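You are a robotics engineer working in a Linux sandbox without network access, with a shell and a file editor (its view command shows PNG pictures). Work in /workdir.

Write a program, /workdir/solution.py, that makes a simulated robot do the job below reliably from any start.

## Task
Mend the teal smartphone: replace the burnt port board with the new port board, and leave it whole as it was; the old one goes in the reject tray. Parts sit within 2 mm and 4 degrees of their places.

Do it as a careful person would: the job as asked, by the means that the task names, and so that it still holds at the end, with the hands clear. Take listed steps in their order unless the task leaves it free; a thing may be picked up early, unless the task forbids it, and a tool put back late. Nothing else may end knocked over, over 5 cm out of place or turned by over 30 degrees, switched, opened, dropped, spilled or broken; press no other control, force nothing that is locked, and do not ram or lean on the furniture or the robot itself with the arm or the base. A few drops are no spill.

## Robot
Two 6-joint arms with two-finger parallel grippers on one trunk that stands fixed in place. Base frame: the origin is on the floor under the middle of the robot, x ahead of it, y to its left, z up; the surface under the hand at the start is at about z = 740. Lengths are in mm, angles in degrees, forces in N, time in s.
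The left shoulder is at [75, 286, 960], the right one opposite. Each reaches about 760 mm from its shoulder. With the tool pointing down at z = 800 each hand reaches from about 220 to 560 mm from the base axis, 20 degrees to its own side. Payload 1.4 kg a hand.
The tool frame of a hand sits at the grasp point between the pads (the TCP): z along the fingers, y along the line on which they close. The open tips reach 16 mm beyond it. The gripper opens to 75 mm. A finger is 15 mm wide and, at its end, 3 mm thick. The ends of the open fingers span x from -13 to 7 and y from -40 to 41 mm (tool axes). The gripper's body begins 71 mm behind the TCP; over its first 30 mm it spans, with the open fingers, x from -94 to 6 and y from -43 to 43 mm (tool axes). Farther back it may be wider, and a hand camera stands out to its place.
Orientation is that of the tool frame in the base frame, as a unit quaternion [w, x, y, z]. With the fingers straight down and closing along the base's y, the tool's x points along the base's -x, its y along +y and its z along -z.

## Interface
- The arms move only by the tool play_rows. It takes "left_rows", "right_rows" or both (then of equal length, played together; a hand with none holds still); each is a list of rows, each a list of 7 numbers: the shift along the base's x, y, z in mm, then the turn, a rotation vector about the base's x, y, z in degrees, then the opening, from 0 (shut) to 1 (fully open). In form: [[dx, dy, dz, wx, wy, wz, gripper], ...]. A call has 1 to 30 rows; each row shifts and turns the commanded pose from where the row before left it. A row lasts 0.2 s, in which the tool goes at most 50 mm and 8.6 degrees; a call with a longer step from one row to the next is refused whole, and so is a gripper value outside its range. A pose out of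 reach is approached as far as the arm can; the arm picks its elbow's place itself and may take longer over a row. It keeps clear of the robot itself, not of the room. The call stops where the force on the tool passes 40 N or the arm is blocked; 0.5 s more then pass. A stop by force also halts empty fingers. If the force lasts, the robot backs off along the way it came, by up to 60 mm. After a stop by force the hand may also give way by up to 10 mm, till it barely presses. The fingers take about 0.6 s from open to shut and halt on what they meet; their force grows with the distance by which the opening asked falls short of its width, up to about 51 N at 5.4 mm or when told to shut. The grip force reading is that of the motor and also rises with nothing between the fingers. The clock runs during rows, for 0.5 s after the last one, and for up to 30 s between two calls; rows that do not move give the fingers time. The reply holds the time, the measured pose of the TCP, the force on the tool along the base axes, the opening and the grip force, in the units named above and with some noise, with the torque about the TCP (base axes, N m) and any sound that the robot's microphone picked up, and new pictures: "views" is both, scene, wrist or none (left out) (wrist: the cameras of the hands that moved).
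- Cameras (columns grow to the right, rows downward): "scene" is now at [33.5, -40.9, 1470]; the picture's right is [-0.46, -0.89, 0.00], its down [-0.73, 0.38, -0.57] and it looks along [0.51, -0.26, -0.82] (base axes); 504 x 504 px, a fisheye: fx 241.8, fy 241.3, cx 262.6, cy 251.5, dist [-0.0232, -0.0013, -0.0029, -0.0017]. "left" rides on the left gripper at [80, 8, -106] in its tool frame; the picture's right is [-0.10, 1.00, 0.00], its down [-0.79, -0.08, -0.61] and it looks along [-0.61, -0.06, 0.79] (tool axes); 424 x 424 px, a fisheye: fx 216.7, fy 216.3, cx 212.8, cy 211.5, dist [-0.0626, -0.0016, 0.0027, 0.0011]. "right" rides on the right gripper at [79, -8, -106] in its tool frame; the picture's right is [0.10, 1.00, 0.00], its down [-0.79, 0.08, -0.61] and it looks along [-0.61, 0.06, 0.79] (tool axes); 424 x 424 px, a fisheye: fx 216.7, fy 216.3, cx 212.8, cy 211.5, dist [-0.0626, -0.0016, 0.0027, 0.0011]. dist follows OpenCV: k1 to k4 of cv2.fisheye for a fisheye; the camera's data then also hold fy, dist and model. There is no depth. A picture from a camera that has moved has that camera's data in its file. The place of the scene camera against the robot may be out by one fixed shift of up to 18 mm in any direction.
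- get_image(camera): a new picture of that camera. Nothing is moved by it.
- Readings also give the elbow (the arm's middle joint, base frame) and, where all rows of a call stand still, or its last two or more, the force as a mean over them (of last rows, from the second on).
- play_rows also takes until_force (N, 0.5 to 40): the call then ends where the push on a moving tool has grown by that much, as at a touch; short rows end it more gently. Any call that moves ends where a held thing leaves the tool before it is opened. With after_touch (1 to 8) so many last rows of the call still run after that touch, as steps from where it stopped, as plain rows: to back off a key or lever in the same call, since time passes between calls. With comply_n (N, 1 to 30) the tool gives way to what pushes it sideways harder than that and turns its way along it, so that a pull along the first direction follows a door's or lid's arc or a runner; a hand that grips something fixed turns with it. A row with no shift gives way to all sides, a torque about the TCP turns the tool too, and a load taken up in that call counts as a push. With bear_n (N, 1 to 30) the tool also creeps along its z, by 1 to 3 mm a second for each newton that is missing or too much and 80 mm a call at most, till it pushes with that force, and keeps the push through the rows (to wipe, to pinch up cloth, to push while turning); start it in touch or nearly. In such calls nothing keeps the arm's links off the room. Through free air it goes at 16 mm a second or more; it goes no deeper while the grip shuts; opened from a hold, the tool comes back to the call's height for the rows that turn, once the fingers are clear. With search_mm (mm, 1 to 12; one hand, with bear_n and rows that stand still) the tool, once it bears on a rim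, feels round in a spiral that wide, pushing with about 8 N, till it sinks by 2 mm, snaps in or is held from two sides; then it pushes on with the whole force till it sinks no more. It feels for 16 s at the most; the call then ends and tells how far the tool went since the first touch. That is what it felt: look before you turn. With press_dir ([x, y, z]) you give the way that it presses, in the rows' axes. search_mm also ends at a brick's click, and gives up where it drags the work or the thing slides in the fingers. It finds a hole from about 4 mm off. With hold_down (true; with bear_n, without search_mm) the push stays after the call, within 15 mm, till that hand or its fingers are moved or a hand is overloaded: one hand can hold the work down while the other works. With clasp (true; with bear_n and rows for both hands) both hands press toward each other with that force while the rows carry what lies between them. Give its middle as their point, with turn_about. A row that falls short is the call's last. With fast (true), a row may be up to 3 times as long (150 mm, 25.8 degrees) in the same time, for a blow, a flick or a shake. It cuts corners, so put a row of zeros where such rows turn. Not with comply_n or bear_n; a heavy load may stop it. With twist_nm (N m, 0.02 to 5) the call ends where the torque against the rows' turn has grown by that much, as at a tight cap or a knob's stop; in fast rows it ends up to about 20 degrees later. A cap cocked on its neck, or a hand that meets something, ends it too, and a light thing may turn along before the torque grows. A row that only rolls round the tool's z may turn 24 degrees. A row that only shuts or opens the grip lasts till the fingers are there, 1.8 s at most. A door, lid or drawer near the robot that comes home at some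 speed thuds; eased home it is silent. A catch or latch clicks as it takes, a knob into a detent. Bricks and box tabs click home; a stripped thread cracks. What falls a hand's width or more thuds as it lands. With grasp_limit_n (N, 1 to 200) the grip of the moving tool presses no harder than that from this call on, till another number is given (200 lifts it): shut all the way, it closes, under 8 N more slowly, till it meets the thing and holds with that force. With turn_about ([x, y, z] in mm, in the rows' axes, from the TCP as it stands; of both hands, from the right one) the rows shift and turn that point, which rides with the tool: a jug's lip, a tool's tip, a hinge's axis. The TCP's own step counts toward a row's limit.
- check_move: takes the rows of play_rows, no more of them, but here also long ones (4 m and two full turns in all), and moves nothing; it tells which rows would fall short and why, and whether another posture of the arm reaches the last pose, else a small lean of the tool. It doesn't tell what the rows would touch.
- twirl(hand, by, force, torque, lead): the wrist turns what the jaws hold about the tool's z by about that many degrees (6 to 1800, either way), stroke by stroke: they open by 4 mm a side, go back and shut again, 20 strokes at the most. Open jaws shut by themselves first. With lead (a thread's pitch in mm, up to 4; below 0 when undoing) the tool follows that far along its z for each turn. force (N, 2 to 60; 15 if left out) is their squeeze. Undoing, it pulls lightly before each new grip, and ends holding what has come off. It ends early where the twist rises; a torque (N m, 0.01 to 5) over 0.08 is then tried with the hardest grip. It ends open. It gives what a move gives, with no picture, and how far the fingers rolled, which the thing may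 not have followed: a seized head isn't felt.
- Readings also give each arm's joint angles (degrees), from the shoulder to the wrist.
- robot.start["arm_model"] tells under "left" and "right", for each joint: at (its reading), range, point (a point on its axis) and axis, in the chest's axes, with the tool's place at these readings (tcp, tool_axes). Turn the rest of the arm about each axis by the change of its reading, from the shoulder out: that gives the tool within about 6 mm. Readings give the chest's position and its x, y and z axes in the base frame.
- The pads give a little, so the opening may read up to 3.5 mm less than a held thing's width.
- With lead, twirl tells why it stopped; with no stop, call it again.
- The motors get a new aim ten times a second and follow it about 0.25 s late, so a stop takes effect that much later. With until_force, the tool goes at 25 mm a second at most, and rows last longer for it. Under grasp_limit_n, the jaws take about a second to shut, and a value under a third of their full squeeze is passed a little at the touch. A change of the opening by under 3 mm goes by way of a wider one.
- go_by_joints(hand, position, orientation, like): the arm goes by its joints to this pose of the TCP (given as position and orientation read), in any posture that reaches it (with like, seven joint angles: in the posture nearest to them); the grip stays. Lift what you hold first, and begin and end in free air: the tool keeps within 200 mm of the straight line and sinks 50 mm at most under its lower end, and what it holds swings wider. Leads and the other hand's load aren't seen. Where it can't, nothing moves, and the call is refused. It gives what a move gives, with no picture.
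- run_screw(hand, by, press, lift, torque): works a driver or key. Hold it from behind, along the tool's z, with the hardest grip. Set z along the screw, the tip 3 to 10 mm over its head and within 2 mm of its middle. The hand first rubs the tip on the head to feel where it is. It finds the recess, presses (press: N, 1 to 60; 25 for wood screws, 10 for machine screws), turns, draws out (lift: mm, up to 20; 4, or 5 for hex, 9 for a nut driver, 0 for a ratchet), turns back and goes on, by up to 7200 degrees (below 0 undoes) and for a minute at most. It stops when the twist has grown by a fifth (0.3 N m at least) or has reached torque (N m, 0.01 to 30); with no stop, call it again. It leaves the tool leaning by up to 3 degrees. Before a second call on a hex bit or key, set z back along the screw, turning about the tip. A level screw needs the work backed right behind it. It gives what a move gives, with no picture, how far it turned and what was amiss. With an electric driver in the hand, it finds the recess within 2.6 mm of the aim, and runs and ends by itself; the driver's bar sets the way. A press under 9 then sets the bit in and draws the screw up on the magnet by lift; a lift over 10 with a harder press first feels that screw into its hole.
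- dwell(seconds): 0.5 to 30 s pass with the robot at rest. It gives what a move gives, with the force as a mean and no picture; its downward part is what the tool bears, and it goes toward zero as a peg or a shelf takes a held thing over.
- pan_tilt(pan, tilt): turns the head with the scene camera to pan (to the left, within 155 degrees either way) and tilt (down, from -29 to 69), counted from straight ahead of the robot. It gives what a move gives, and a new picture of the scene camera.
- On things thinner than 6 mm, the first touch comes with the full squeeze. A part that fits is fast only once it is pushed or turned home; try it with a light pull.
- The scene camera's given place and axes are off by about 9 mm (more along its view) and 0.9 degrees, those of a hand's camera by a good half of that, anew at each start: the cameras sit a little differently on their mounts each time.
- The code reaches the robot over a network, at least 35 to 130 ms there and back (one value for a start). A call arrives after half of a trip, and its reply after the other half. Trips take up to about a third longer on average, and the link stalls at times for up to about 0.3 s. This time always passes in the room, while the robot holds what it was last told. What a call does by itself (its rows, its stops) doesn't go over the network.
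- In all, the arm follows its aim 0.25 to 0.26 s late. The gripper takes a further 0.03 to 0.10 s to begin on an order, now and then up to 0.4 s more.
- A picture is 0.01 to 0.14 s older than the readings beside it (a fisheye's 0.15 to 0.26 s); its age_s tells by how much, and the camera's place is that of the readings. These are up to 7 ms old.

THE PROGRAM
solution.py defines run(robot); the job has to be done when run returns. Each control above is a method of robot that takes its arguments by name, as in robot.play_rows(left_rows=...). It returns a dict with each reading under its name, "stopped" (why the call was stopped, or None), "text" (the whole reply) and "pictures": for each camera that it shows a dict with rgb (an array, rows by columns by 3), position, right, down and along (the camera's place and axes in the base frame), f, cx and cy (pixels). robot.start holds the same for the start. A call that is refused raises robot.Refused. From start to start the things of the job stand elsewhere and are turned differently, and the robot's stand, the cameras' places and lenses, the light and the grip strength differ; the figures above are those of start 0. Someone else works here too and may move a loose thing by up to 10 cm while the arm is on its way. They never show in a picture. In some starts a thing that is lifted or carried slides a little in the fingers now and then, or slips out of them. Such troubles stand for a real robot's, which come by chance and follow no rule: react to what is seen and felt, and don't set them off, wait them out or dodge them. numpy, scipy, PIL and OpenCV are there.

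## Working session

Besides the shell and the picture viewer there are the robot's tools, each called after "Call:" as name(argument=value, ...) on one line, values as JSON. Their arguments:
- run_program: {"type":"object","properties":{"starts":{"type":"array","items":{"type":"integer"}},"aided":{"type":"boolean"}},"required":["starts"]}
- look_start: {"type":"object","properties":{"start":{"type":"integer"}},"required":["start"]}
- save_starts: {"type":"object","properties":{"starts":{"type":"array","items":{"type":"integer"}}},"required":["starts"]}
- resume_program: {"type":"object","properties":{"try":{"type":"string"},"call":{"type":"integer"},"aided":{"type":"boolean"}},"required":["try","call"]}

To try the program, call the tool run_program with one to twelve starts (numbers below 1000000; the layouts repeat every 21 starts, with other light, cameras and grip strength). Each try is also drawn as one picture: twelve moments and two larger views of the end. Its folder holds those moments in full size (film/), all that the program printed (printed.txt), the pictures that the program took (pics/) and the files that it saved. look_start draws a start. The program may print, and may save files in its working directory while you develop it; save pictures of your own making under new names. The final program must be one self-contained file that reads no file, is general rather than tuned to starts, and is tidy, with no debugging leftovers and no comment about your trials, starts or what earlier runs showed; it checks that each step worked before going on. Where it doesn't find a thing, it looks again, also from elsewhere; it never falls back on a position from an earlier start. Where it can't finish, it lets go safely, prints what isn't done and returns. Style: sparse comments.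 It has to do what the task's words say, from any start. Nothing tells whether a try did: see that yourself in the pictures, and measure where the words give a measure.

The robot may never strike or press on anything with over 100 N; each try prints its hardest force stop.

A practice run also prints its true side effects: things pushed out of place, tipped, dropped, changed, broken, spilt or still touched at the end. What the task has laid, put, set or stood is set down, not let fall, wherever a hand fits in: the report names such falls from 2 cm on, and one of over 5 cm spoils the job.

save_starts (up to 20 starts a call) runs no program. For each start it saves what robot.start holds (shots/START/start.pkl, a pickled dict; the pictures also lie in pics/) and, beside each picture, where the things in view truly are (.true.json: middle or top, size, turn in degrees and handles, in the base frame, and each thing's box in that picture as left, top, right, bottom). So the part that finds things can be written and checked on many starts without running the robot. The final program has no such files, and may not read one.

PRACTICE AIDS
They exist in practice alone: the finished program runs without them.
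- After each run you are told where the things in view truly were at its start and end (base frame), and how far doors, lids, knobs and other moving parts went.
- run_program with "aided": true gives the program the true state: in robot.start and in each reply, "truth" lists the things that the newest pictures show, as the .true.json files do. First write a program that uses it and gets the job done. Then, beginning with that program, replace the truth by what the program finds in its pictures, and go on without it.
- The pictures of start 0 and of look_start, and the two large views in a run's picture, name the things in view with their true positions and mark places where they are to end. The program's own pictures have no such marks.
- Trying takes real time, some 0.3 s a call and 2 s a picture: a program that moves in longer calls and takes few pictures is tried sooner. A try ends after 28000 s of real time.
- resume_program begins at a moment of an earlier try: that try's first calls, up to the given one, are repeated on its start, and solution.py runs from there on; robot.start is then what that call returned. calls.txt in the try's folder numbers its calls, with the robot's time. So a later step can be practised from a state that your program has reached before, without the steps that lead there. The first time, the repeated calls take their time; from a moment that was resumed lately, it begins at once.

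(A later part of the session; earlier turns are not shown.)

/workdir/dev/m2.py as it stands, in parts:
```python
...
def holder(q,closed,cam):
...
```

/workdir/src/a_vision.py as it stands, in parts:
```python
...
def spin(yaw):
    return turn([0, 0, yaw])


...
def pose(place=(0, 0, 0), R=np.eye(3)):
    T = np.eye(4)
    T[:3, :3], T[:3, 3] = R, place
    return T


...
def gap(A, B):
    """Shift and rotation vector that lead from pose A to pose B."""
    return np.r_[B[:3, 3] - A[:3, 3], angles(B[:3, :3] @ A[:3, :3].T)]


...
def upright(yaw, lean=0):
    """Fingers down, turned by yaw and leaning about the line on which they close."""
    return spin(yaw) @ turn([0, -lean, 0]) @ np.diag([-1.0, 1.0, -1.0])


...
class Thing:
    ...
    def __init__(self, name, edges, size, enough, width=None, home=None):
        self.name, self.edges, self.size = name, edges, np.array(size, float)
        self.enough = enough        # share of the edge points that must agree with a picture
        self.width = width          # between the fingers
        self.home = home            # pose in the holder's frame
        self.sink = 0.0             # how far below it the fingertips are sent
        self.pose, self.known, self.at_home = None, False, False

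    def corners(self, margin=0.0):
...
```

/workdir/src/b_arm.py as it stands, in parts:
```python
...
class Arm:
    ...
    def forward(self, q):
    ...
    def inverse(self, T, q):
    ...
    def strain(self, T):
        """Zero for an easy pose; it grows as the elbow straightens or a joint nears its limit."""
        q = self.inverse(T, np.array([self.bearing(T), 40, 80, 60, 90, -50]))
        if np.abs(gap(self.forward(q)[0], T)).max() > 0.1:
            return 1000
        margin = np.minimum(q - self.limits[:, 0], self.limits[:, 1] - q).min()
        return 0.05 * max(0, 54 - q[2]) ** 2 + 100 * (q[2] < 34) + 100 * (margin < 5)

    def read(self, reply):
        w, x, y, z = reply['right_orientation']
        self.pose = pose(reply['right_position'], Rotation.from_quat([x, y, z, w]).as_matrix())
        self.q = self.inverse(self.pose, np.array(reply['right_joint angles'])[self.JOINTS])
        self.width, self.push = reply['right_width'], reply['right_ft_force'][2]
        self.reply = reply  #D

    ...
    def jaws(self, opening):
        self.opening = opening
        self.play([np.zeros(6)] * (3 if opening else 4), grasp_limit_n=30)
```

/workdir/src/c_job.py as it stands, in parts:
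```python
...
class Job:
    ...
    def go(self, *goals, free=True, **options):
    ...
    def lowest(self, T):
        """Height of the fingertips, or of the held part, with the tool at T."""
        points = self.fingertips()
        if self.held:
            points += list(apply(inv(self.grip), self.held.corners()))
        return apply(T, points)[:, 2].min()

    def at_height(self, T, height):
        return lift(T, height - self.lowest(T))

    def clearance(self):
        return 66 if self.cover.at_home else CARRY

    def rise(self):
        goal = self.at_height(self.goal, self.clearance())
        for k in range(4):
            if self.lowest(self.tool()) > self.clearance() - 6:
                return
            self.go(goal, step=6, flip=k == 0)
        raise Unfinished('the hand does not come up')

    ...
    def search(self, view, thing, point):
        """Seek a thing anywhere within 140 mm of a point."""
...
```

```bash
cd /workdir && cat src/c_job.py src/d_run.py; cat final.sh mk.sh sumry.sh
```

```text
# ---------------------------------------------------------------- the job
# The room frame has the x and y of the readings, and z upward from the mat.

CARRY = 39
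TRAY_FLOOR = 4
BOARD_HOME = pose([0, 63.5, 19])


class Unfinished(Exception):
    """The job cannot go on."""


class Retry(Exception):
    """A check failed; the step starts again from the present state."""


class Job:
    def __init__(self, robot):
        self.robot, self.arm = robot, Arm(robot)
        picture = robot.start['pictures']['right']
        camera = pose_from_axes(picture['position'], [picture[axis] for axis in ('right', 'down', 'along')])
        self.mount = inv(camera) @ self.arm.pose
        self.height, self.tilt = 748.0, np.eye(3)
        self.holder = Thing('phone', phone_edges, (114, 199, 15.3), 0.75)
        self.tray = Thing('reject tray', tray_edges, (85, 110, 22), 0.75)
        self.cover = Thing('back cover', cover_edges, (75, 160, 8), 0.62, 34, pose([0, 0, 19]))
        self.speaker = Thing('speaker', speaker_edges, (52, 26, 4), 0.62, 52, lift(BOARD_HOME, 3))
        self.burnt = Thing('burnt board', burnt_board_edges, (46, 20, 3), 0.6, 46, BOARD_HOME)
        self.new = Thing('new board', new_board_edges, (46, 20, 3), 0.74, 46, BOARD_HOME)
        self.cover.at_home = self.speaker.at_home = self.burnt.at_home = True
        self.speaker.sink = self.burnt.sink = 3.0
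        self.held = self.grip = self.spot = None
        self.goal = self.tool()

    # ---- moving

    def true_tilt(self, T):
        Z = spin(self.arm.bearing(T))
        return Z @ self.tilt @ Z.T

    def tool(self):
        T = self.arm.pose
        return pose(T[:3, 3] - [0, 0, self.height], self.true_tilt(T) @ T[:3, :3])

    def reading(self, T):
        return pose(T[:3, 3] + [0, 0, self.height], self.true_tilt(T).T @ T[:3, :3])

    def go(self, *goals, free=True, **options):
        self.goal = goals[-1]
        self.arm.glide(*map(self.reading, goals), **options)
        say('go', goals[-1][:3, 3].round(), gap(goals[-1], self.tool()).round(1), self.arm.push, self.arm.width, self.arm.reply['clock'])  #D
        if self.held and self.arm.width < self.held.width - 5:
            part = self.held
            self.release()
            part.known = False
            raise Retry(f'the {part.name} left the fingers')
        if free and self.arm.push < 4:
            self.arm.learn()

    def fingertips(self):
        return [[x, s * (self.arm.width / 2 + 3), 16] for x in (-7, 7) for s in (1, -1)]

    def lowest(self, T):
        """Height of the fingertips, or of the held part, with the tool at T."""
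        points = self.fingertips()
        if self.held:
            points += list(apply(inv(self.grip), self.held.corners()))
        return apply(T, points)[:, 2].min()

    def at_height(self, T, height):
        return lift(T, height - self.lowest(T))

    def clearance(self):
        return 66 if self.cover.at_home else CARRY

    def rise(self):
        goal = self.at_height(self.goal, self.clearance())
        for k in range(4):
            if self.lowest(self.tool()) > self.clearance() - 6:
                return
            self.go(goal, step=6, flip=k == 0)
        raise Unfinished('the hand does not come up')

    def travel(self, T):
        self.rise()
        self.go(self.at_height(T, max(self.lowest(T), self.clearance())), T)

    def above(self, T, height):
        """A slanted way down keeps the base joint turning one way, so that its play stays taken up."""
        return pose(spin(self.arm.bearing(T)) @ [0, -0.35 * height, height]) @ T

    def easiest(self, options):
        """Of (cost, tool poses, value) options, the value of the one that the arm does best."""
        least, choice = 1000, None
        for cost, poses, value in sorted(options, key=lambda option: option[0]):
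            if cost < least:
                total = cost + max(self.arm.strain(self.reading(T)) for T in poses)
                if total < least:
                    least, choice = total, value
                    dbg_cost = cost  #D
        say('easiest', round(least, 1), choice is not None and dbg_cost)  #D
        return choice

    # ---- looking

    def snap(self):
        return View(self.robot.get_image(camera='right')['pictures']['right'])

    def look(self):
        """A view with the hand masked; it also shows how a held part sits in the fingers."""
        view = self.snap()
        view.room = self.mount @ inv(self.tool())
        view.hide_hand(self.mount, self.arm.width)
        shot(self, view)  #D
        if self.held:
            guess = self.mount @ inv(self.grip)
            firm = match(view, self.held, guess, 10, 3, (1, 3, 1, 0.15, 0.15, 0.15))
            slid = match(view, self.held, guess, 10, 3, (1, 6, 4, 15, 1, 3))
            T, quality = slid if slid[1] > firm[1] + 0.12 else firm
            say('  held', self.held.name, round(firm[1], 2), round(slid[1], 2), gap(np.eye(4), inv(guess) @ T))  #D
            note('held', self.held.name, T, quality)  #D
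            if quality > 0.7 * self.held.enough:
                self.grip = inv(T) @ self.mount
            view.hide(self.mount @ inv(self.grip) @ pose([0, 0, self.held.size[2]]), self.held.corners())
        return view

    def calibrate(self):
        """Find the camera's true place on the hand from the outlines of the fingers."""
        pairs, shifts = [], np.mgrid[-20:21, -20:21].reshape(2, -1).T
        for opening in (10, 42, 75):
            self.arm.jaws(opening)
            pairs.append((self.snap(), finger_edges(self.arm.width)))
        depths = (-8, -4, 0, 4, 8)
        scores = np.array([sum(view.shift_scores(lift(self.mount, z), edges, shifts) for view, edges in pairs)
                           for z in depths])
        k, i = np.unravel_index(scores.argmax(), scores.shape)
        start = np.r_[shifts[i] * 140 / pairs[0][0].lens['f'], depths[k]] @ self.mount[:3, :3]
        mount, quality = track(pairs, self.mount, [3.3] * 3 + [0.35] * 3, inv(self.mount)[:3, 3], (6, 4, 3, 2, 2), 1,
                               np.r_[start, 0, 0, 0])
        say('calibrate', round(quality, 2), inv(mount)[:3, 3])  #D
        if quality > 0.7:
            self.mount = mount
        return quality > 0.7

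    def level_on(self, T):
        """From the holder's pose in the camera, correct the height and the tilt of the readings."""
        seen, read = inv(T) @ self.mount, self.arm.pose
        Y, Z = spin(-angles(seen[:3, :3] @ read[:3, :3].T)[2]), spin(self.arm.bearing(read))
        self.holder.pose = pose((read[:3, 3] - Y @ seen[:3, 3]) * [1, 1, 0], Y)
        self.height = read[2, 3] - seen[2, 3]
        self.tilt = Z.T @ Y @ seen[:3, :3] @ read[:3, :3].T @ Z

    def where(self, thing):
        return self.holder.pose @ thing.home if thing.at_home else thing.pose

    def accept(self, view, thing, T):
        thing.known = True
        if thing is self.holder:
            self.level_on(T)
            view.room = self.mount @ inv(self.tool())
        else:
            seen = inv(view.room) @ T
            thing.pose = seen if norm(gap(seen, flattened(seen))) > 7 else flattened(seen)

    def spread(self, thing):
        return (6, 6, 4, 1, 1, 3) if thing is self.holder else (10, 10, 3, 1, 1, 10)

    def confirm(self, thing, view=None):
        """See a thing again near its last pose. A part at home is seen through the holder."""
        view, thing = view or self.look(), self.holder if thing.at_home else thing
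        T, quality = allow_slant(view, thing, match(view, thing, view.room @ thing.pose, 18, 8, self.spread(thing)))
        say('  sight', thing.name, round(quality, 2), gap(thing.pose, inv(view.room) @ T), (inv(view.room) @ T)[:3, 3])  #D
        note('sight', thing.name, T, quality)  #D
        if quality < 0.85 * thing.enough:
            thing.known = False
            raise Retry(f'the {thing.name} is not where it was')
        self.accept(view, thing, T)
        return view

    def search(self, view, thing, point):
        """Seek a thing anywhere within 140 mm of a point."""
        levels = (0,) if thing.width is None else (4, 20) if thing is self.cover else (9, 0, 20)
        swing = 60 if thing is self.holder else 90 if thing is self.tray else 180
        best = (view.room @ thing.pose, 0)
        for x, y in sorted(((x, y) for x in (-90, 0, 90) for y in (-90, 0, 90)), key=norm):
            for z in levels:
                guess = view.room @ pose([point[0] + x, point[1] + y, z], spin(yaw_of(thing.pose)))
                if best[1] < 0.88 and (thing.size[1] > 100 or view.shows(view.pixel(guess[None, :3, 3]))[0] or x == y):
                    fit = match(view, thing, guess, 50, swing, self.spread(thing), 2, 0.7)
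                    if fit[1] > best[1] and (thing is not self.burnt or view.olive_area(fit[0], thing.size) > 150):
                        best = fit
        best = allow_slant(view, thing, best)
        say('  search', thing.name, round(best[1], 2), (inv(view.room) @ best[0])[:3, 3], round(yaw_of(inv(view.room) @ best[0]), 1))  #D
        note('sight', thing.name, *best)  #D
        if best[1] >= thing.enough:
            self.accept(view, thing, best[0])
        return thing.known

    def survey(self, point):
        """Go where a point of the bench shows clear of the fingers."""
        eye, options = inv(self.mount)[:3, 3], []
        for yaw in (90, 60, 30, 0):
            for lean in (0, 10, 20, 30):
                for ahead in (0.25, 0.45):
                    T = self.at_height(pose(R=upright(yaw, lean)), CARRY + 2 if self.held else 85)
                    start, sightline = apply(T, eye), T[:3, :3] @ [-ahead, 0, 1]
                    T[:2, 3] = point[:2] - (start - sightline * start[2] / sightline[2])[:2]
                    options.append((lean + abs(yaw - 90) / 6 + 60 * ahead, [T], T))
        T = self.easiest(options)
        if T is not None:
            self.travel(T)

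    def find(self, thing):
        """If a thing's place is in doubt, look round where it was last, then over the whole bench."""
        thing = self.holder if thing.at_home else thing
        nearby = [thing.pose[:3, 3] + [x, y, 0] for x, y in ((0, 0), (0, -90), (0, 90), (80, 0), (-80, 0))]
        for point in nearby + [apply(self.holder.pose, [-30, y, 0]) for y in (200, 70, -70, -200)]:
            if not thing.known:
                self.survey(point)
                self.search(self.look(), thing, point)
        if not thing.known:
            raise Unfinished(f'the {thing.name} is not to be seen')

    def find_phone(self):
        start = self.tool()
        for shift in ((0, 0), (0, 120), (0, -120), (90, 0), (-50, 0)):
            if any(shift):
                self.go(pose([*shift, 0]) @ start)
            view = self.look()
            ahead = pose(self.tool()[:3, 3] * [1, 1, 0] + [110, 0, 0])
            T, quality = match(view, self.holder, view.room @ ahead, 240, 180, (30, 30, 30, 8, 8, 10), 4, 0.7)
            say('phone', round(quality, 2))  #D
            if quality > 0.65:
                return self.level_on(T)
        raise Unfinished('the phone is not to be seen')

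    def free_spot(self, part, wishes):
        """A pose on bare mat, with room for the fingers, near one of the wished places beside the holder."""
        half, grain = 80, 2.0
        footprint = np.maximum(part.size[:2] + 16, [part.width + 30, 0]) / grain
        for wish in wishes:
            T = self.holder.pose @ pose([*wish, 0])
            self.survey(T[:3, 3])
            view = self.look()
            image, shown = view.from_above(view.room @ T, 0, half, grain)
            red, _, blue = cv2.GaussianBlur(image, (0, 0), 1.5).transpose(2, 0, 1)
            bare = (shown & (blue > 1.25 * red)).astype(np.uint8)
            fits = cv2.erode(bare, np.ones(footprint.astype(int) // 2 * 2 + 1, np.uint8), borderValue=0)
            places = (np.argwhere(fits) - half) * grain
            note('bare', part.name, bare, image)  #D
            if len(places):
                say('spot', wish, places[norm(places, axis=1).argmin()])  #D
                return T @ pose([*places[norm(places, axis=1).argmin()], 0])
        raise Unfinished(f'there is no room on the mat for the {part.name}')

    # ---- handling

    def choose_grip(self, part, places):
        """The tool's pose in the part's frame: round the cover's knob, or at the ends of a small part."""
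        grips = []
        if part is self.cover:
            for yaw in (90, 75, 60, 105, 45, 120):
                grips += [(abs(yaw - 90) / 10 + lean, pose([0, 8, 30], upright(yaw, lean))) for lean in (0, 5, 10, 15)]
        else:
            for yaw in (90, 270):
                for lean in range(0, 42, 2):
                    R = upright(yaw, lean)
                    place = [0, -(R @ [min(3.5, lean / 4), 0, 16])[1], -(R @ [7, 0, 16])[2]]
                    grips.append((lean + (yaw - 90) / 2, pose(place, R)))
        grip = self.easiest([(cost, [lift(P, h) @ G for P in places for h in (0, 25)], G) for cost, G in grips])
        if grip is None:
            raise Unfinished(f'the {part.name} is out of reach')
        return grip

    def reach_round(self, part, grip):
        """Bring the open fingers down on both sides of a part."""
        grip = lift(grip, -part.sink)
        self.rise()
        self.arm.opening = 62 if part is self.cover else part.width + 14
        self.travel(self.above(self.where(part) @ grip, 40))
        for height in (25, 14, 6):
            if height != 14:
                self.confirm(part)
            self.go(self.above(self.where(part) @ grip, height), step=4, flip=height == 25)
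            if self.arm.push > 7:
                raise Retry(f'something is in the way to the {part.name}')
        if norm(gap(self.goal, self.tool())[:2]) > 3.5:
            self.go(self.goal, flip=False)
        allowed = (5, 4, 5) if part is self.cover else (5, 3.5, max(part.sink, 0) + 2)
        for depth in (0, 3):
            self.go(lift(self.where(part) @ grip, -depth), step=4, flip=False, free=False)
            miss = (inv(self.where(part)) @ self.tool())[:3, 3] - grip[:3, 3]
            if miss[2] < allowed[2]:
                break
        say('miss', miss)  #D
        if (np.abs(miss[:2]) > allowed[:2]).any() or miss[2] > allowed[2] + 1:
            raise Retry(f'the fingers are not round the {part.name}')

    def check_depth(self, part):
        """Fingertips that jut far below the new board would keep it from sinking onto its pins."""
        self.look()
        jut = -apply(self.grip, self.fingertips())[:, 2].min()
        say('jut', round(jut, 1))  #D
        if not -1.3 < jut < 2.8:
            part.sink -= 0.7 * (jut - 1)
            self.release()
            raise Retry(f'the grip on the {part.name} is at the wrong depth')

    def pick(self, part, *destinations):
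        if self.held is part:
            return
        self.find(part)
        grip = self.choose_grip(part, [self.where(part), *destinations])
        self.reach_round(part, grip)
        if part is self.new:
            self.arm.ease()
        self.arm.jaws(0)
        say('crept', gap(self.goal, self.tool())[:3])  #D
        if abs(self.arm.width - part.width) > 3:
            self.arm.jaws(part.width + 14)
            raise Retry(f'the fingers missed the {part.name}')
        self.grip = inv(self.where(part)) @ self.tool()
        if part is self.cover:
            closing = self.grip[:3, 1]
            self.grip[:3, 3] -= closing * ((self.grip[:3, 3] - [0, 8, 0]) @ closing)
        else:
            self.grip = pose(self.grip[:3, 3] * [0, 1, 1], grip[:3, :3])
        self.held, part.at_home, self.holder.edges = part, False, holder_edges
        if part is self.new:
            self.check_depth(part)
        self.go(lift(self.goal, 16), step=3, free=False)
        self.rise()

    def release(self):
        part, self.held = self.held, None
        part.pose = flattened(self.tool() @ inv(self.grip))
        self.arm.jaws(62 if part is self.cover else part.width + 10)

    def lay_down(self, goal):
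        """Lower the held part until it rests, as it would with the tool at the goal, and let go."""
        self.go(self.above(goal, 18), step=6)
        self.go(self.above(goal, 7), step=4, flip=False)
        for depth in (4, 9):
            self.go(lift(goal, -depth), step=4, flip=False, free=False)
            if gap(goal, self.tool())[2] < 3 + depth / 3:
                self.release()
                return self.rise()
        raise Retry(f'something is in the way of the {self.held.name}')

    # ---- steps

    def prepare(self):
        way = np.array([280, 300, 1000]) - self.robot.start['left_position']
        self.robot.play_rows(left_rows=[[*map(float, way / 10), 0, 0, 0, 1]] * 10)
        self.find_phone()
        for y in (-170, 0, -220):
            self.survey(apply(self.holder.pose, [0, y, 0]))
            if self.calibrate():
                break
        else:
            raise Unfinished('the fingers are not to be seen')
        self.find(self.holder)
        self.tray.pose = self.new.pose = self.holder.pose @ pose([-20, 170, 0])

    def set_aside(self, part, wishes):
        if part.at_home:
            self.spot = self.free_spot(part, wishes)
        self.pick(part, self.spot)
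        self.travel(self.at_height(self.spot @ self.grip, CARRY))
        self.look()
        self.lay_down(self.spot @ self.grip)
        self.confirm(part)

    def in_tray(self):
        """A tool pose with the burnt board on the tray's floor and the fingers clear of its walls."""
        tray, board, options = self.tray.pose, apply(inv(self.grip), self.burnt.corners()), []
        fingers = np.vstack([finger_edges(self.burnt.width + 10)[:, :3], board])
        inward = spin(self.arm.bearing(tray)) @ [0, -1, 0]
        for yaw in (90, 110, 130, 145, 60):
            for lean in range(0, 44, 4):
                T = self.at_height(pose(R=turn(inward * lean) @ upright(yaw)), tray[2, 3] + TRAY_FLOOR)
                points = apply(inv(tray) @ T, fingers)
                low = np.vstack([points[points[:, 2] < self.tray.size[2] + 3], points[-4:]])
                T = pose(tray[:3, :2] @ (low.min(0) + low.max(0))[:2] / -2) @ T
                options.append((lean + abs(yaw - 90) / 20, [T, lift(T, CARRY)], T))
        goal = self.easiest(options)
        if goal is None:
            raise Unfinished('the reject tray is out of reach')
        return goal

    def is_discarded(self):
        view = self.confirm(self.tray)
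        say('olive', view.olive_area(view.room @ self.tray.pose, self.tray.size - 11))  #D
        return view.olive_area(view.room @ self.tray.pose, self.tray.size - 11) > 150

    def discard(self):
        self.find(self.tray)
        if not (self.burnt.at_home or self.held):
            self.survey(self.tray.pose[:3, 3])
            if self.is_discarded():
                return
        self.pick(self.burnt)
        self.travel(self.at_height(self.in_tray(), CARRY))
        self.confirm(self.tray)
        self.lay_down(self.in_tray())
        if not self.is_discarded():
            self.burnt.known = False
            raise Retry('the burnt board is not in the tray')

    def at_home_error(self):
        error = gap(self.held.home, inv(self.holder.pose) @ self.tool() @ inv(self.grip))
        say('seat error', error)  #D
        return error

    def seat(self, part, stand_off):
        """Dab the part onto its guides, correcting after each miss, until it sinks or snaps in."""
        def goal():
            return pose(bias) @ lift(self.holder.pose @ part.home @ self.grip, stand_off)

        bias = np.zeros(3)
        self.travel(self.above(goal(), 15))
        self.confirm(self.holder)
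        for _ in range(40):
            self.arm.heard = ''
            self.go(lift(goal(), 7), self.above(goal(), 12), goal(), lift(goal(), -10), step=4, free=False)
            self.confirm(self.holder)
            error = self.at_home_error()
            if error[2] < stand_off - 1.2 and norm(error[:2]) < 1.5:
                for depth in (19,) if part is self.new else (19, 30):
                    if 'snap' not in self.arm.heard:
                        self.go(lift(goal(), -depth), step=3, flip=False, free=False)
                if part is self.new:
                    self.confirm(self.holder)
                    if self.at_home_error()[2] < 4.2:
                        return
            if 'snap' in self.arm.heard:
                return
            bias -= 0.6 * self.holder.pose[:3, :3] @ (error[:3] * [1, 1, 0])
        raise Unfinished(f'the {part.name} does not go in')

    def install(self, part, stand_off):
        self.find(self.holder)
        self.pick(part, self.holder.pose @ part.home)
        keep(self, part.name + ' held')  #D
        self.seat(part, stand_off)
        self.release()
        part.at_home = True
        self.rise()
        view = self.confirm(self.holder)
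        home = view.room @ self.where(part)
        T, quality = match(view, part, home, 8, 8, (5, 5, 0.2, 0.2, 0.2, 5))
        error = gap(np.eye(4), inv(home) @ T)
        say('installed', part.name, round(quality, 2), error)  #D
        note('sight', part.name, T, quality)  #D
        if quality < 0.6 * part.enough or norm(error[:2]) > 2 or abs(error[5]) > 4:
            part.at_home = part.known = False
            raise Retry(f'the {part.name} does not sit right')

    def persist(self, step, *arguments):
        for _ in range(12):
            try:
                return step(*arguments)
            except Retry as trouble:
                reason = str(trouble)
                say('RETRY', reason)  #D
        raise Unfinished(reason)

    def steps(self):
        aside = [(-88, -140), (-100, 20), (-70, 240), (0, -195), (0, 195)]
        return [('find the phone', self.prepare),
                ('take off the back cover', self.set_aside, self.cover, [(0, -195), (-60, -195), (0, 195)]),
                ('take out the speaker', self.set_aside, self.speaker, aside),
                ('put the burnt board in the tray', self.discard),
                ('fit the new board', self.install, self.new, 6.5),
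                ('refit the speaker', self.install, self.speaker, 3.5),
                ('refit the back cover', self.install, self.cover, 5)]

    def withdraw(self):
        """Set down whatever is held and take the hand clear."""
        if self.held:
            self.arm.glide(self.reading(self.at_height(self.goal, -3)), step=4)
            self.release()
        back = pose(spin(self.arm.bearing(self.goal)) @ [-50, 0, 0])
        self.go(self.at_height(self.goal, 70), back @ self.at_height(self.goal, 110), step=10)


def run(robot):
    job = Job(robot)
    steps = job.steps()
    try:
        while steps:
            say('STEP', steps[0][0])  #D
            job.persist(*steps[0][1:])
            keep(job, steps[0][0])  #D
            steps.pop(0)
        print('The phone is mended.')
    except (Unfinished, robot.Refused) as trouble:
        print(f'Stopped: {trouble}. Not done: {", ".join(step[0] for step in steps)}.')
    finally:  #D
        keep(job); dump()  #D
    job.withdraw()
#!/bin/bash
cd /workdir; cat src/a_vision.py src/b_arm.py src/c_job.py src/d_run.py | grep -v '#D$' > solution.py; python -c "import ast;ast.parse(open('solution.py').read())"
#!/bin/bash
cd /workdir; cat src/a_vision.py src/b_arm.py src/c_job.py dev/dbg.py "$@" > solution.py; python -c "import ast;ast.parse(open('solution.py').read())"
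#!/bin/bash
cd /workdir/runs; for d in $1_start*; do echo "== $d: $(grep -v '^$' $d/printed.txt | tr '\n' ' ' | cut -c1-200)"; python - $d <<'P'
import sys,re
L=open(sys.argv[1]+'/out.txt').read().split('\n'); step=''; hops={}; out=[]
for l in L:
    if l.startswith('STEP'): step=l[5:]
    if l.startswith('seat error'): hops[step]=hops.get(step,0)+1; last=l
    if l.startswith('RETRY'): out.append('R:'+l[6:].replace('the ','').replace(' board',''))
    if l.startswith(('jut','INJECT')): out.append(l)
    if l.startswith('calibrate'): out.append('cal '+l.split()[1])
    if l.startswith('installed'): out.append('[%s hops=%d z=%s q=%s]'%(l.split()[1],hops[step],re.sub(r'[\[\]]',' ',last).split()[4],l[l.index(' 0.'):].split()[0] if ' 0.' in l else '?'))
    if '>>' in l and 'heard' not in l and 'stops so far' not in l[:30]: out.append(l.strip()[:120])
q={}
for l in L:
    m=re.match(r'  (sight|search) (\D+) (\d\.\d+)',l)
    if m: q.setdefault(m[2].split()[0],[]).append(float(m[3]))
print('  ',' | '.join(out)); print('   minq',{k:min(v) for k,v in q.items()})
P
done
```

```bash
cd /workdir && cat dev/dbg.py dev/inject.py dev/plan.py; ls runs | tail -30; ls runs/023_start36 2>/dev/null; ls dev
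```

```text
import pickle, numpy as np
np.set_printoptions(linewidth=200,suppress=True,precision=1)
LOG=[]; OUT=open('out.txt','w'); NCALL=[0]
def say(*a): print(*a,file=OUT,flush=True)
def extra(rep):
    ex=[l for l in rep['text'].split('\n') if not l.startswith(('left_','right_','chest','head','clock','left joints','right joints'))]
    if ex or rep['stopped']: say('   >>',rep['stopped'],ex)
def shot(J,v):
    p={k:x for k,x in v.lens.items()}
    say('look',sum(t=='pic' for t,_ in LOG))
    LOG.append(('pic',dict(pic=p,X=J.mount,tool=J.tool(),rep={k:x for k,x in J.arm.reply.items() if k not in('pictures','text')},H=J.holder.pose,held=J.held and J.held.name,grip=J.grip,notes=[])))
def note(*a): [r for t,r in LOG if t=='pic'][-1]['notes'].append(a)
def keep(J,tag='end'):
    import copy
    th={k:dict(pose=v.pose,at_home=v.at_home,known=v.known,sink=v.sink) for k,v in J.__dict__.items() if isinstance(v,Thing)}
    say('KEEP',tag,J.arm.reply['clock'])
    LOG.append(('state',copy.deepcopy(dict(tag=tag,th=th,held=[k for k in th if getattr(J,k) is J.held],J={k:v for k,v in J.__dict__.items() if k not in('robot','arm','held') and k not in th},A={k:v for k,v in J.arm.__dict__.items() if k not in('robot','reply')}))))
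def revive(robot,name,tag='end'):
    st=[r for t,r in pickle.load(open(f'/workdir/runs/{name}/log.pkl','rb')) if t=='state' and r['tag']==tag][-1]
    s=robot.start
    if 'right' not in s.get('pictures',{}): s['pictures']={'right':dict(position=[0,0,0],right=[1,0,0],down=[0,1,0],along=[0,0,1])}
    J=Job(robot); J.__dict__.update(st['J']); J.arm.__dict__.update(st['A'])
    for k,v in st['th'].items():
        if k!='held': getattr(J,k).__dict__.update(v)
    J.held=getattr(J,st['held'][0]) if st['held'] else None
    if not J.cover.at_home: J.holder.edges=holder_edges
    return J
def dump(): pickle.dump(LOG, open('log.pkl', 'wb'))
# practice only: the test harness opens the jaws once to imitate a drop, or spoils a remembered place
import os,re
_go=Job.go; _state=dict(todo=list(PLAN.get(int(re.search(r'start(\d+)',os.getcwd())[1]),[])),step='')
def _igo(self,*goals,**kw):
    far=norm(gap(self.goal,goals[0])[:2])>50; up=gap(self.goal,goals[0])[2]>8
    for t in _state['todo']:
        name,step,phase,arg=t
        if not _state['step'].startswith(step): continue
        if self.held and self.held.name.startswith(name):
            if (phase=='lift' and up) or (phase=='carry' and far):
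                _state['todo'].remove(t)
                mid=shifted(self.goal,gap(self.goal,goals[0])*arg); self.arm.glide(self.reading(mid),step=kw.get('step',25))
                say('INJECT drop',name,step,(inv(self.holder.pose)@self.tool()@inv(self.grip))[:3,3])
                self.arm.jaws(self.held.width+8); self.arm.jaws(0); self.arm.restart()
                goals=(mid,); break
            if phase in('holder','tray') and up:
                _state['todo'].remove(t); th=getattr(self,phase); th.pose=th.pose@pose([*arg[:2],0],spin(arg[2])); say('INJECT move',name,phase,arg); break
    return _go(self,*goals,**kw)
Job.go=_igo
_persist=Job.persist
def _ipersist(self,step,*a):
    _state['step']=step.__name__; return _persist(self,step,*a)
Job.persist=_ipersist
PLAN={
5:[('back','set_aside','carry',0.4),('new','install','carry',0.55),('speaker','install','holder',(-60,-60,15))],
7:[('speaker','set_aside','carry',0.25),('new','install','carry',0.85),('back','install','holder',(-50,70,-15))],
0:[('speaker','set_aside','carry',0.55),('burnt','discard','tray',(-70,-40,20)),('back','install','carry',0.75)],
2:[('burnt','discard','lift',0.9),('speaker','install','carry',0.6),('new','install','holder',(-80,20,10))],
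9:[('burnt','discard','carry',0.55),('speaker','install','carry',0.85),('back','install','holder',(-30,-85,10))],
10:[('speaker','set_aside','lift',1.0),('burnt','discard','carry',0.9),('new','install','carry',0.25)],
12:[('back','set_aside','carry',0.12),('burnt','discard','carry',0.15),('new','install','carry',0.97)],
16:[('speaker','set_aside','carry',0.75),('new','install','lift',1.0),('speaker','install','carry',0.4)],
}
022_start6
022_start8
023_start21
023_start22
023_start23
023_start25
023_start27
023_start28
023_start30
023_start31
023_start32
023_start33
023_start34
023_start36
024_start0
024_start1
024_start14
024_start2
024_start3
024_start5
024_start7
024_start8
025_start0
025_start10
025_start12
025_start16
025_start2
025_start5
025_start7
025_start9
calls.txt
film
film.png
log.pkl
out.txt
pics
printed.txt
solution.py
ba.py
ba1.py
base.py
d.py
dbg.py
e1.py
e10.py
e2.py
e3.py
e4.py
e5.py
e6.py
e7.py
e8.py
e9.py
f1.py
f2.py
f3.py
f4.py
final_v1.py
fit.py
inject.py
k1.py
k2.py
kin.py
lib0.py
lib1.py
m2.py
mod.py
n.py
o1.py
o2.py
plan.py
pm.py
q.py
run.py
show.py
t2.py
trk.py
v2.py
v3.py
vis.py
```

```bash
cd /workdir/runs; for d in 022_start* 023_start*; do echo "$d $(grep -m1 'sight phone\|search phone' $d/out.txt | cut -c1-120) | $(grep '^spot' $d/out.txt | tr '\n' ' ') | $(grep 'search new\|search reject' $d/out.txt | tr '\n' ' ')"; done
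```

```text
022_start0   search phone 0.97 [ 502.3 -160.4   -3.9] 0.9 | spot (0, -195) [0. 0.] spot (-88, -140) [0. 0.]  |   search reject tray 0.87 [522.1  61.5  -0.3] 11.2   search new board 0.96 [433.8   5.9  10.4] 2.2 
022_start1   search phone 0.95 [ 509.5 -119.8    8.3] 2.2 | spot (0, -195) [0. 0.] spot (-88, -140) [0. 0.]  |   search reject tray 0.96 [542.3  85.2  -3.6] 1.2   search new board 0.93 [442.5  41.8   7.8] 1.9 
022_start14   search phone 0.97 [394.8 -51.5  -1.2] -3.1 | spot (0, -195) [0. 0.] spot (-88, -140) [0. 0.]  |   search reject tray 0.97 [430.1 154.4   4. ] -3.2   search new board 0.96 [325.8 117.8  14.5] -1.8 
022_start3   search phone 0.96 [ 451.9 -113.9    4.4] 0.1 | spot (0, -195) [0. 0.] spot (-88, -140) [0. 0.]  |   search reject tray 0.97 [487.8  94.4   2.3] 0.0   search new board 0.94 [385.   51.2   9.4] 1.2 
022_start4   search phone 0.96 [447.4 -49.    8.8] -0.6 | spot (0, -195) [0. 0.] spot (-88, -140) [0. 0.]  |   search reject tray 0.96 [486.7 160.1   2.6] -0.4   search new board 0.93 [381.5 117.3  14.4] -1.0 
022_start5   search phone 0.96 [ 402.3 -113.6    5.1] -0.4 | spot (0, -195) [0. 0.] spot (-88, -140) [0. 0.]  |   search reject tray 0.95 [437.9  94.2   1.5] -0.5   search new board 0.95 [334.1  52.2  10. ] 0.5 
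022_start6   search phone 0.96 [ 504.4 -107.3    4.3] 2.3 | spot (0, -195) [0. 0.] spot (-88, -140) [0. 0.]  |   search reject tray 0.97 [540.8 102.8   0.9] 2.1   search new board 0.96 [435.6  54.7   9.9] 2.0 
022_start8   search phone 0.97 [ 449.4 -205.6   -6.3] -3.0 | spot (0, -195) [-2.  0.] spot (-88, -140) [0. 0.]  |   search reject tray 0.99 [481.    3.4   1.3] -3.3   search new board 0.96 [374.7 -30.9   9.2] -2.6 
023_start21   search phone 0.93 [ 501.5 -159.8    1.9] 0.9 | spot (0, -195) [0. 0.] spot (-88, -140) [0. 0.]  |   search reject tray 0.88 [521.5  62.   -0.4] 11.1   search new board 0.96 [433.8   6.5  10. ] 2.2 
023_start22   search phone 0.93 [ 509.3 -118.7    9.3] 2.0 | spot (0, -195) [0. 0.] spot (-88, -140) [0. 0.]  |   search reject tray 0.92 [544.   87.9  -2. ] 1.3   search new board 0.91 [442.1  41.    6.3] 2.1 
023_start23   search phone 0.96 [454.5 -66.3   3.5] 0.6 | spot (0, -195) [0. 0.] spot (-88, -140) [0. 0.]  |   search reject tray 0.94 [489.8 143.5  -1.1] -0.1   search new board 0.94 [386.9  99.9   7.5] 1.2 
023_start25   search phone 0.97 [449.5 -50.    6. ] -0.6 | spot (0, -195) [0. 0.] spot (-88, -140) [0. 0.]  |   search reject tray 0.97 [485.1 158.4   5.4] -0.9   search new board 0.94 [381.2 117.9  15.3] -1.1 
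023_start27   search phone 0.95 [ 504.1 -107.7   10.7] 2.5 | spot (0, -195) [0. 0.] spot (-88, -140) [0. 0.]  |   search reject tray 0.88 [541.  103.1  -1.8] 2.5   search new board 0.97 [436.2  54.4  11.4] 2.1 
023_start28   search phone 0.97 [ 457.5 -178.3    2.2] -0.1 | spot (0, -195) [0. 2.] spot (-88, -140) [0. 0.]  |   search reject tray 1.0 [481.2   9.   -3.7] -13.1   search new board 0.97 [392.2 -14.6   4.2] 1.2 
023_start30   search phone 0.99 [399.7 -57.1   3. ] -0.8 | spot (0, -195) [-6.  0.] spot (-88, -140) [0. 0.]  |   search reject tray 1.0 [435.2 150.2   0.5] -1.2   search new board 0.96 [331.3 109.2  10.9] -0.7 
023_start31   search phone 0.97 [ 400.6 -213.    -1.3] -2.4 | spot (0, -195) [-4.  0.] spot (-88, -140) [0. 0.]  |   search reject tray 0.97 [435.2  -8.3   1. ] -2.7   search new board 0.96 [328.6 -43.3   9.1] -1.9 
023_start32   search phone 0.96 [456.5 -57.9   2.4] 3.3 | spot (0, -195) [0. 0.] spot (-88, -140) [0. 0.]  |   search reject tray 0.88 [493.5 159.5  -3.6] 3.3   search new board 0.96 [387.6 103.2   8.9] 2.6 
023_start33   search phone 0.97 [ 451.7 -113.1    7.9] 0.1 | spot (0, -195) [0. 0.] spot (-88, -140) [0. 0.]  |   search reject tray 0.97 [489.   95.1   2.2] -0.5   search new board 0.96 [385.7  52.6   8.8] 0.9 
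023_start34   search phone 0.98 [ 404.8 -168.1   -1.4] -0.3 | spot (0, -195) [0. 0.] spot (-88, -140) [0. 0.]  |   search reject tray 0.99 [440.4  37.4   2.5] -0.9   search new board 0.96 [334.4  -1.8  11.1] -0.3 
023_start36   search phone 0.97 [ 452.7 -211.3   10.7] -0.7 | spot (0, -195) [0. 0.] spot (-88, -140) [0. 0.]  |   search reject tray 0.97 [488.6  -1.8   0. ] -0.9   search new board 0.97 [382.1 -42.4  11.4] -0.2 
```

```bash
cd /workdir && cp -r src dev/src_run025 && python - <<'P'
import re
def sub(path, a, b):
    s=open(path).read(); assert s.count(a)==1, (path, a, s.count(a)); open(path,'w').write(s.replace(a,b))
A,B,C='src/a_vision.py','src/b_arm.py','src/c_job.py'
sub(B,'''        """Zero for an easy pose; it grows as the elbow straightens or a joint nears its limit."""
        q = self.inverse(T, np.array([self.bearing(T), 40, 80, 60, 90, -50]))
        if np.abs(gap(self.forward(q)[0], T)).max() > 0.1:
            return 1000
        margin = np.minimum(q - self.limits[:, 0], self.limits[:, 1] - q).min()
        return 0.05 * max(0, 54 - q[2]) ** 2 + 100 * (q[2] < 34) + 100 * (margin < 5)
''','''        """Zero for an easy pose; it grows with a straight elbow, a joint near its limit or a reversed hand."""
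        q = self.inverse(T, np.array([self.bearing(T), 40, 80, 60, 90, -50]))
        margin = np.minimum(q - self.limits[:, 0], self.limits[:, 1] - q).min()
        if margin < 0 or np.abs(gap(self.forward(q)[0], T)).max() > 0.1:
            return 1000
        return 0.05 * max(0, 54 - q[2]) ** 2 + 100 * (q[2] < 34) + 100 * (margin < 3) + 80 * (q[5] > 35)
''')
sub(C,'''        self.rise()
        self.go(self.at_height(T, max(self.lowest(T), self.clearance())), T)
''','''        self.rise()
        if norm(gap(self.goal, T)[3:]) > 120:
            # The wrist cannot turn all round, so a wide turn goes through the middle of its range.
            bearing = self.arm.bearing(T)
            middle = pose(self.arm.points[0] + spin(bearing) @ [300, 0, 0], upright(bearing))
            self.go(self.at_height(middle, self.clearance() + 10))
        self.go(self.at_height(T, max(self.lowest(T), self.clearance())), T)
''')
sub(C,"grips.append((lean + (yaw - 90) / 2, pose(place, R)))","grips.append((lean, pose(place, R)))")
sub(C,"burnt_board_edges, (46, 20, 3), 0.6,","burnt_board_edges, (46, 20, 3), 0.55,")
sub(C,'''        if quality < 0.85 * thing.enough:
            thing.known = False
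''','''        if quality < max(0.85 - 0.1 * thing.misses, 0.6) * thing.enough:
            thing.known, thing.misses = False, thing.misses + 1
''')
sub(A,'''        self.pose, self.known, self.at_home = None, False, False
''','''        self.misses = 0             # failed sightings; each lowers the bar, in case of glare
        self.pose, self.known, self.at_home = None, False, False
''')
sub(C,'''            self.arm.jaws(part.width + 14)
            raise Retry''','''            self.arm.jaws(part.width + 14)
            part.known = False
            raise Retry''')
sub(C,"part.sink -= 0.7 * (jut - 1)","part.sink -= np.clip(0.5 * (jut - 1), -1.5, 1.5)")
sub(C,'''            T = self.holder.pose @ pose([*wish, 0])
            self.survey''','''            T = self.holder.pose @ pose([*wish, 0])
            if part is not self.cover:
                T = pose(T[:3, 3], spin(min(self.arm.bearing(T) - 15, 0)))      # spares the wrist's range
            self.survey''')
P
cat > dev/plan.py <<'P'
PLAN={
10:[('speaker','set_aside','lift',1.0),('burnt','discard','carry',0.9),('new','install','carry',0.25)],
9:[('burnt','discard','carry',0.55),('speaker','install','carry',0.85),('back','install','holder',(-30,-85,10))],
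}
import os,re
_n=int(re.search(r'start(\d+)',os.getcwd())[1])
if _n in (8,15,1,3):
    _cg=Job.choose_grip
    def _icg(self,part,places):
        if part is self.speaker and not part.at_home or (part is self.new and _n==3):
            st=self.arm.strain
            self.arm.strain=lambda T: st(T)+(1000 if T[1,0]<0 else 0)
            try: return _cg(self,part,places)
            finally: del self.arm.strain
        return _cg(self,part,places)
    Job.choose_grip=_icg
P
./mk.sh dev/plan.py dev/inject.py src/d_run.py && echo ok
```

```text
ok
```

Call:
run_program(starts=[8,15,1,3,9,10])

```text
start 8: the program ran to its end; ended at 210 s after 138 calls; force stops 0; side effects: none; picture: runs/026_start8/film.png
truly, at the start (base frame, mm): new port board middle [385.0, -50.0, 759.0], turned -90.0 degrees; back cover middle [455.0, -215.0, 782.0], turned -90.0 degrees; scrap top [490.0, -10.0, 752.0], turned -90.0 degrees; phone holder middle [455.0, -215.0, 761.0], turned -90.0 degrees; blue job board middle [435.0, -215.0, 772.0], turned -90.0 degrees; reject tray middle [490.0, -10.0, 759.0], turned -90.0 degrees; folded blue t-shirt middle [351.0, 299.0, 769.0], turned -179.0 degrees; folded blue t-shirt middle [355.0, 293.0, 749.0], turned 179.0 degrees
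truly, at the end (base frame, mm): new port board middle [455.0, -151.0, 769.0], turned -90.0 degrees; back cover middle [455.0, -215.0, 782.0], turned -90.0 degrees; burnt port board middle [495.0, -15.0, 754.0], turned -47.0 degrees; scrap top [492.0, -9.0, 752.0], turned -90.0 degrees; phone holder middle [455.0, -215.0, 761.0], turned -90.0 degrees; blue job board middle [435.0, -215.0, 772.0], turned -90.0 degrees; folded blue t-shirt middle [351.0, 299.0, 769.0], turned -179.0 degrees; reject tray middle [492.0, -9.0, 759.0], turned -90.0 degrees; folded blue t-shirt middle [355.0, 293.0, 749.0], turned 179.0 degrees; phone repair leaflet middle [743.0, -120.0, 873.0], turned -100.0 degrees; red t-shirt middle [650.0, 349.0, 788.0], its own corners (two of the hem, then the upper outer ends) [[764.0, 300.0, 746.0], [644.0, 306.0, 746.0], [666.0, 257.0, 746.0], [747.0, 387.0, 777.0]], the middle of its top edge [702.0, 364.0, 824.0], 12% lying open
The phone is mended.

start 15: the program ran to its end; ended at 204 s after 137 calls; force stops 0; side effects: none; picture: runs/026_start15/film.png
truly, at the start (base frame, mm): new port board middle [385.0, -50.0, 759.0], turned -90.0 degrees; back cover middle [455.0, -215.0, 782.0], turned -90.0 degrees; scrap top [490.0, -10.0, 752.0], turned -90.0 degrees; phone holder middle [455.0, -215.0, 761.0], turned -90.0 degrees; blue job board middle [435.0, -215.0, 772.0], turned -90.0 degrees; reject tray middle [490.0, -10.0, 759.0], turned -90.0 degrees; folded blue t-shirt middle [351.0, 299.0, 769.0], turned -179.0 degrees; folded blue t-shirt middle [355.0, 293.0, 749.0], turned 179.0 degrees; phone repair leaflet middle [693.0, -183.0, 873.0], turned -87.0 degrees
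truly, at the end (base frame, mm): new port board middle [455.0, -151.0, 769.0], turned -90.0 degrees; back cover middle [455.0, -215.0, 782.0], turned -90.0 degrees; burnt port board middle [497.0, -11.0, 754.0], turned -34.0 degrees; scrap top [494.0, -6.0, 752.0], turned -90.0 degrees; phone holder middle [455.0, -215.0, 761.0], turned -90.0 degrees; blue job board middle [435.0, -215.0, 772.0], turned -90.0 degrees; folded blue t-shirt middle [351.0, 299.0, 769.0], turned -179.0 degrees; folded blue t-shirt middle [355.0, 293.0, 749.0], turned 179.0 degrees; reject tray middle [494.0, -6.0, 759.0], turned -90.0 degrees; phone repair leaflet middle [693.0, -183.0, 873.0], turned -87.0 degrees; red t-shirt middle [650.0, 349.0, 788.0], its own corners (two of the hem, then the upper outer ends) [[764.0, 300.0, 746.0], [644.0, 306.0, 746.0], [666.0, 257.0, 746.0], [747.0, 387.0, 777.0]], the middle of its top edge [702.0, 364.0, 824.0], 12% lying open
The phone is mended.

start 1: the program ran to its end; ended at 261 s after 180 calls; force stops 0; side effects: none; picture: runs/026_start1/film.png
truly, at the start (base frame, mm): new port board middle [435.0, 50.0, 759.0], turned -90.0 degrees; back cover middle [505.0, -115.0, 782.0], turned -90.0 degrees; scrap top [540.0, 90.0, 752.0], turned -90.0 degrees; blue job board middle [485.0, -115.0, 772.0], turned -90.0 degrees; phone holder middle [505.0, -115.0, 761.0], turned -90.0 degrees; reject tray middle [540.0, 90.0, 759.0], turned -90.0 degrees; folded blue t-shirt middle [401.0, 399.0, 769.0], turned -179.0 degrees; folded blue t-shirt middle [405.0, 393.0, 749.0], turned 179.0 degrees
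truly, at the end (base frame, mm): new port board middle [506.0, -51.0, 769.0], turned -90.0 degrees; back cover middle [505.0, -115.0, 782.0], turned -90.0 degrees; burnt port board middle [552.0, 100.0, 754.0], turned -4.0 degrees; scrap top [540.0, 90.0, 752.0], turned -90.0 degrees; phone holder middle [505.0, -115.0, 761.0], turned -90.0 degrees; blue job board middle [485.0, -115.0, 772.0], turned -90.0 degrees; reject tray middle [540.0, 90.0, 759.0], turned -90.0 degrees; folded blue t-shirt middle [401.0, 399.0, 769.0], turned -179.0 degrees; folded blue t-shirt middle [405.0, 393.0, 749.0], turned 179.0 degrees; phone repair leaflet middle [797.0, -31.0, 873.0], turned -105.0 degrees; blue t-shirt middle [612.0, -545.0, 796.0], its own corners (two of the hem, then the upper outer ends) [[549.0, -605.0, 745.0], [597.0, -598.0, 745.0], [731.0, -550.0, 745.0], [612.0, -640.0, 745.0]], the middle of its top edge [679.0, -540.0, 815.0], 11% lying open
Stopped: the hand does not come up. Not done: refit the back cover.

start 3: the program ran to its end; ended at 108 s after 75 calls; force stops 0; side effects: none; picture: runs/026_start3/film.png
truly, at the start (base frame, mm): new port board middle [385.0, 50.0, 759.0], turned -90.0 degrees; back cover middle [455.0, -115.0, 782.0], turned -90.0 degrees; scrap top [490.0, 90.0, 752.0], turned -90.0 degrees; phone holder middle [455.0, -115.0, 761.0], turned -90.0 degrees; blue job board middle [435.0, -115.0, 772.0], turned -90.0 degrees; reject tray middle [490.0, 90.0, 759.0], turned -90.0 degrees; folded blue t-shirt middle [351.0, 399.0, 769.0], turned -179.0 degrees; folded blue t-shirt middle [355.0, 393.0, 749.0], turned 179.0 degrees; phone repair leaflet middle [718.0, -31.0, 873.0], turned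 -78.0 degrees
truly, at the end (base frame, mm): new port board middle [385.0, 50.0, 759.0], turned -90.0 degrees; speaker box middle [370.0, -259.0, 750.0], turned -96.0 degrees; back cover middle [454.0, -310.0, 762.0], turned -90.0 degrees; burnt port board middle [505.0, 101.0, 754.0], turned -35.0 degrees; scrap top [489.0, 89.0, 752.0], turned -90.0 degrees; reject tray middle [489.0, 89.0, 759.0], turned -90.0 degrees; phone holder middle [455.0, -115.0, 761.0], turned -90.0 degrees; blue job board middle [435.0, -115.0, 772.0], turned -90.0 degrees; folded blue t-shirt middle [351.0, 399.0, 769.0], turned -179.0 degrees; folded blue t-shirt middle [355.0, 393.0, 749.0], turned 179.0 degrees; phone repair leaflet middle [718.0, -31.0, 873.0], turned -78.0 degrees
Stopped: the new board is out of reach. Not done: fit the new board, refit the speaker, refit the back cover.

start 9: the program ran to its end; ended at 279 s after 184 calls; force stops 0; side effects: none; picture: runs/026_start9/film.png
truly, at the start (base frame, mm): new port board middle [335.0, 100.0, 759.0], turned -90.0 degrees; back cover middle [405.0, -65.0, 782.0], turned -90.0 degrees; scrap top [440.0, 140.0, 752.0], turned -90.0 degrees; phone holder middle [405.0, -65.0, 761.0], turned -90.0 degrees; blue job board middle [385.0, -65.0, 772.0], turned -90.0 degrees; reject tray middle [440.0, 140.0, 759.0], turned -90.0 degrees; folded blue t-shirt middle [301.0, 449.0, 769.0], turned -179.0 degrees; folded blue t-shirt middle [305.0, 443.0, 749.0], turned 179.0 degrees; phone repair leaflet middle [699.0, -11.0, 873.0], turned -88.0 degrees; blue t-shirt middle [512.0, -495.0, 796.0], its own corners (two of the hem, then the upper outer ends) [[449.0, -554.0, 745.0], [497.0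, -548.0, 745.0], [631.0, -499.0, 745.0], [513.0, -589.0, 745.0]], the middle of its top edge [579.0, -490.0, 815.0], 11% lying open
truly, at the end (base frame, mm): new port board middle [405.0, -1.0, 769.0], turned -90.0 degrees; back cover middle [405.0, -65.0, 782.0], turned -90.0 degrees; burnt port board middle [454.0, 143.0, 754.0], turned 147.0 degrees; scrap top [440.0, 140.0, 752.0], turned -90.0 degrees; phone holder middle [405.0, -65.0, 761.0], turned -90.0 degrees; blue job board middle [385.0, -65.0, 772.0], turned -90.0 degrees; reject tray middle [440.0, 140.0, 759.0], turned -90.0 degrees; folded blue t-shirt middle [301.0, 449.0, 769.0], turned -179.0 degrees; folded blue t-shirt middle [305.0, 443.0, 749.0], turned 179.0 degrees; phone repair leaflet middle [699.0, -11.0, 873.0], turned -88.0 degrees; red t-shirt middle [600.0, 500.0, 788.0], its own corners (two of the hem, then the upper outer ends) [[714.0, 450.0, 746.0], [594.0, 457.0, 746.0], [615.0, 408.0, 746.0], [697.0, 537.0, 777.0]], the middle of its top edge [652.0, 514.0, 824.0], 12% lying open; blue t-shirt middle [512.0, -495.0, 796.0], its own corners (two of the hem, then the upper outer ends) [[449.0, -554.0, 745.0], [497.0, -548.0, 745.0], [631.0, -499.0, 745.0], [513.0, -589.0, 745.0]], the middle of its top edge [579.0, -490.0, 815.0], 11% lying open
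The phone is mended.

start 10: the program ran to its end; ended at 233 s after 166 calls; force stops 0; side effects: none; picture: runs/026_start10/film.png
truly, at the start (base frame, mm): new port board middle [335.0, -50.0, 759.0], turned -90.0 degrees; back cover middle [405.0, -215.0, 782.0], turned -90.0 degrees; scrap top [440.0, -10.0, 752.0], turned -90.0 degrees; phone holder middle [405.0, -215.0, 761.0], turned -90.0 degrees; blue job board middle [385.0, -215.0, 772.0], turned -90.0 degrees; reject tray middle [440.0, -10.0, 759.0], turned -90.0 degrees; folded blue t-shirt middle [301.0, 299.0, 769.0], turned -179.0 degrees; folded blue t-shirt middle [305.0, 293.0, 749.0], turned 179.0 degrees; phone repair leaflet middle [681.0, -141.0, 873.0], turned -103.0 degrees
truly, at the end (base frame, mm): new port board middle [405.0, -151.0, 769.0], turned -90.0 degrees; back cover middle [405.0, -215.0, 782.0], turned -90.0 degrees; burnt port board middle [436.0, -28.0, 754.0], turned -90.0 degrees; scrap top [440.0, -10.0, 752.0], turned -90.0 degrees; phone holder middle [405.0, -215.0, 761.0], turned -90.0 degrees; blue job board middle [385.0, -215.0, 772.0], turned -90.0 degrees; folded blue t-shirt middle [301.0, 299.0, 769.0], turned -179.0 degrees; folded blue t-shirt middle [305.0, 293.0, 749.0], turned 179.0 degrees; reject tray middle [440.0, -10.0, 759.0], turned -90.0 degrees; phone repair leaflet middle [681.0, -141.0, 873.0], turned -103.0 degrees; red t-shirt middle [600.0, 349.0, 788.0], its own corners (two of the hem, then the upper outer ends) [[714.0, 300.0, 746.0], [594.0, 306.0, 746.0], [616.0, 257.0, 746.0], [697.0, 387.0, 777.0]], the middle of its top edge [652.0, 364.0, 824.0], 12% lying open; wash tub middle [602.0, 358.0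, 762.0], turned 90.0 degrees
The phone is mended.
```

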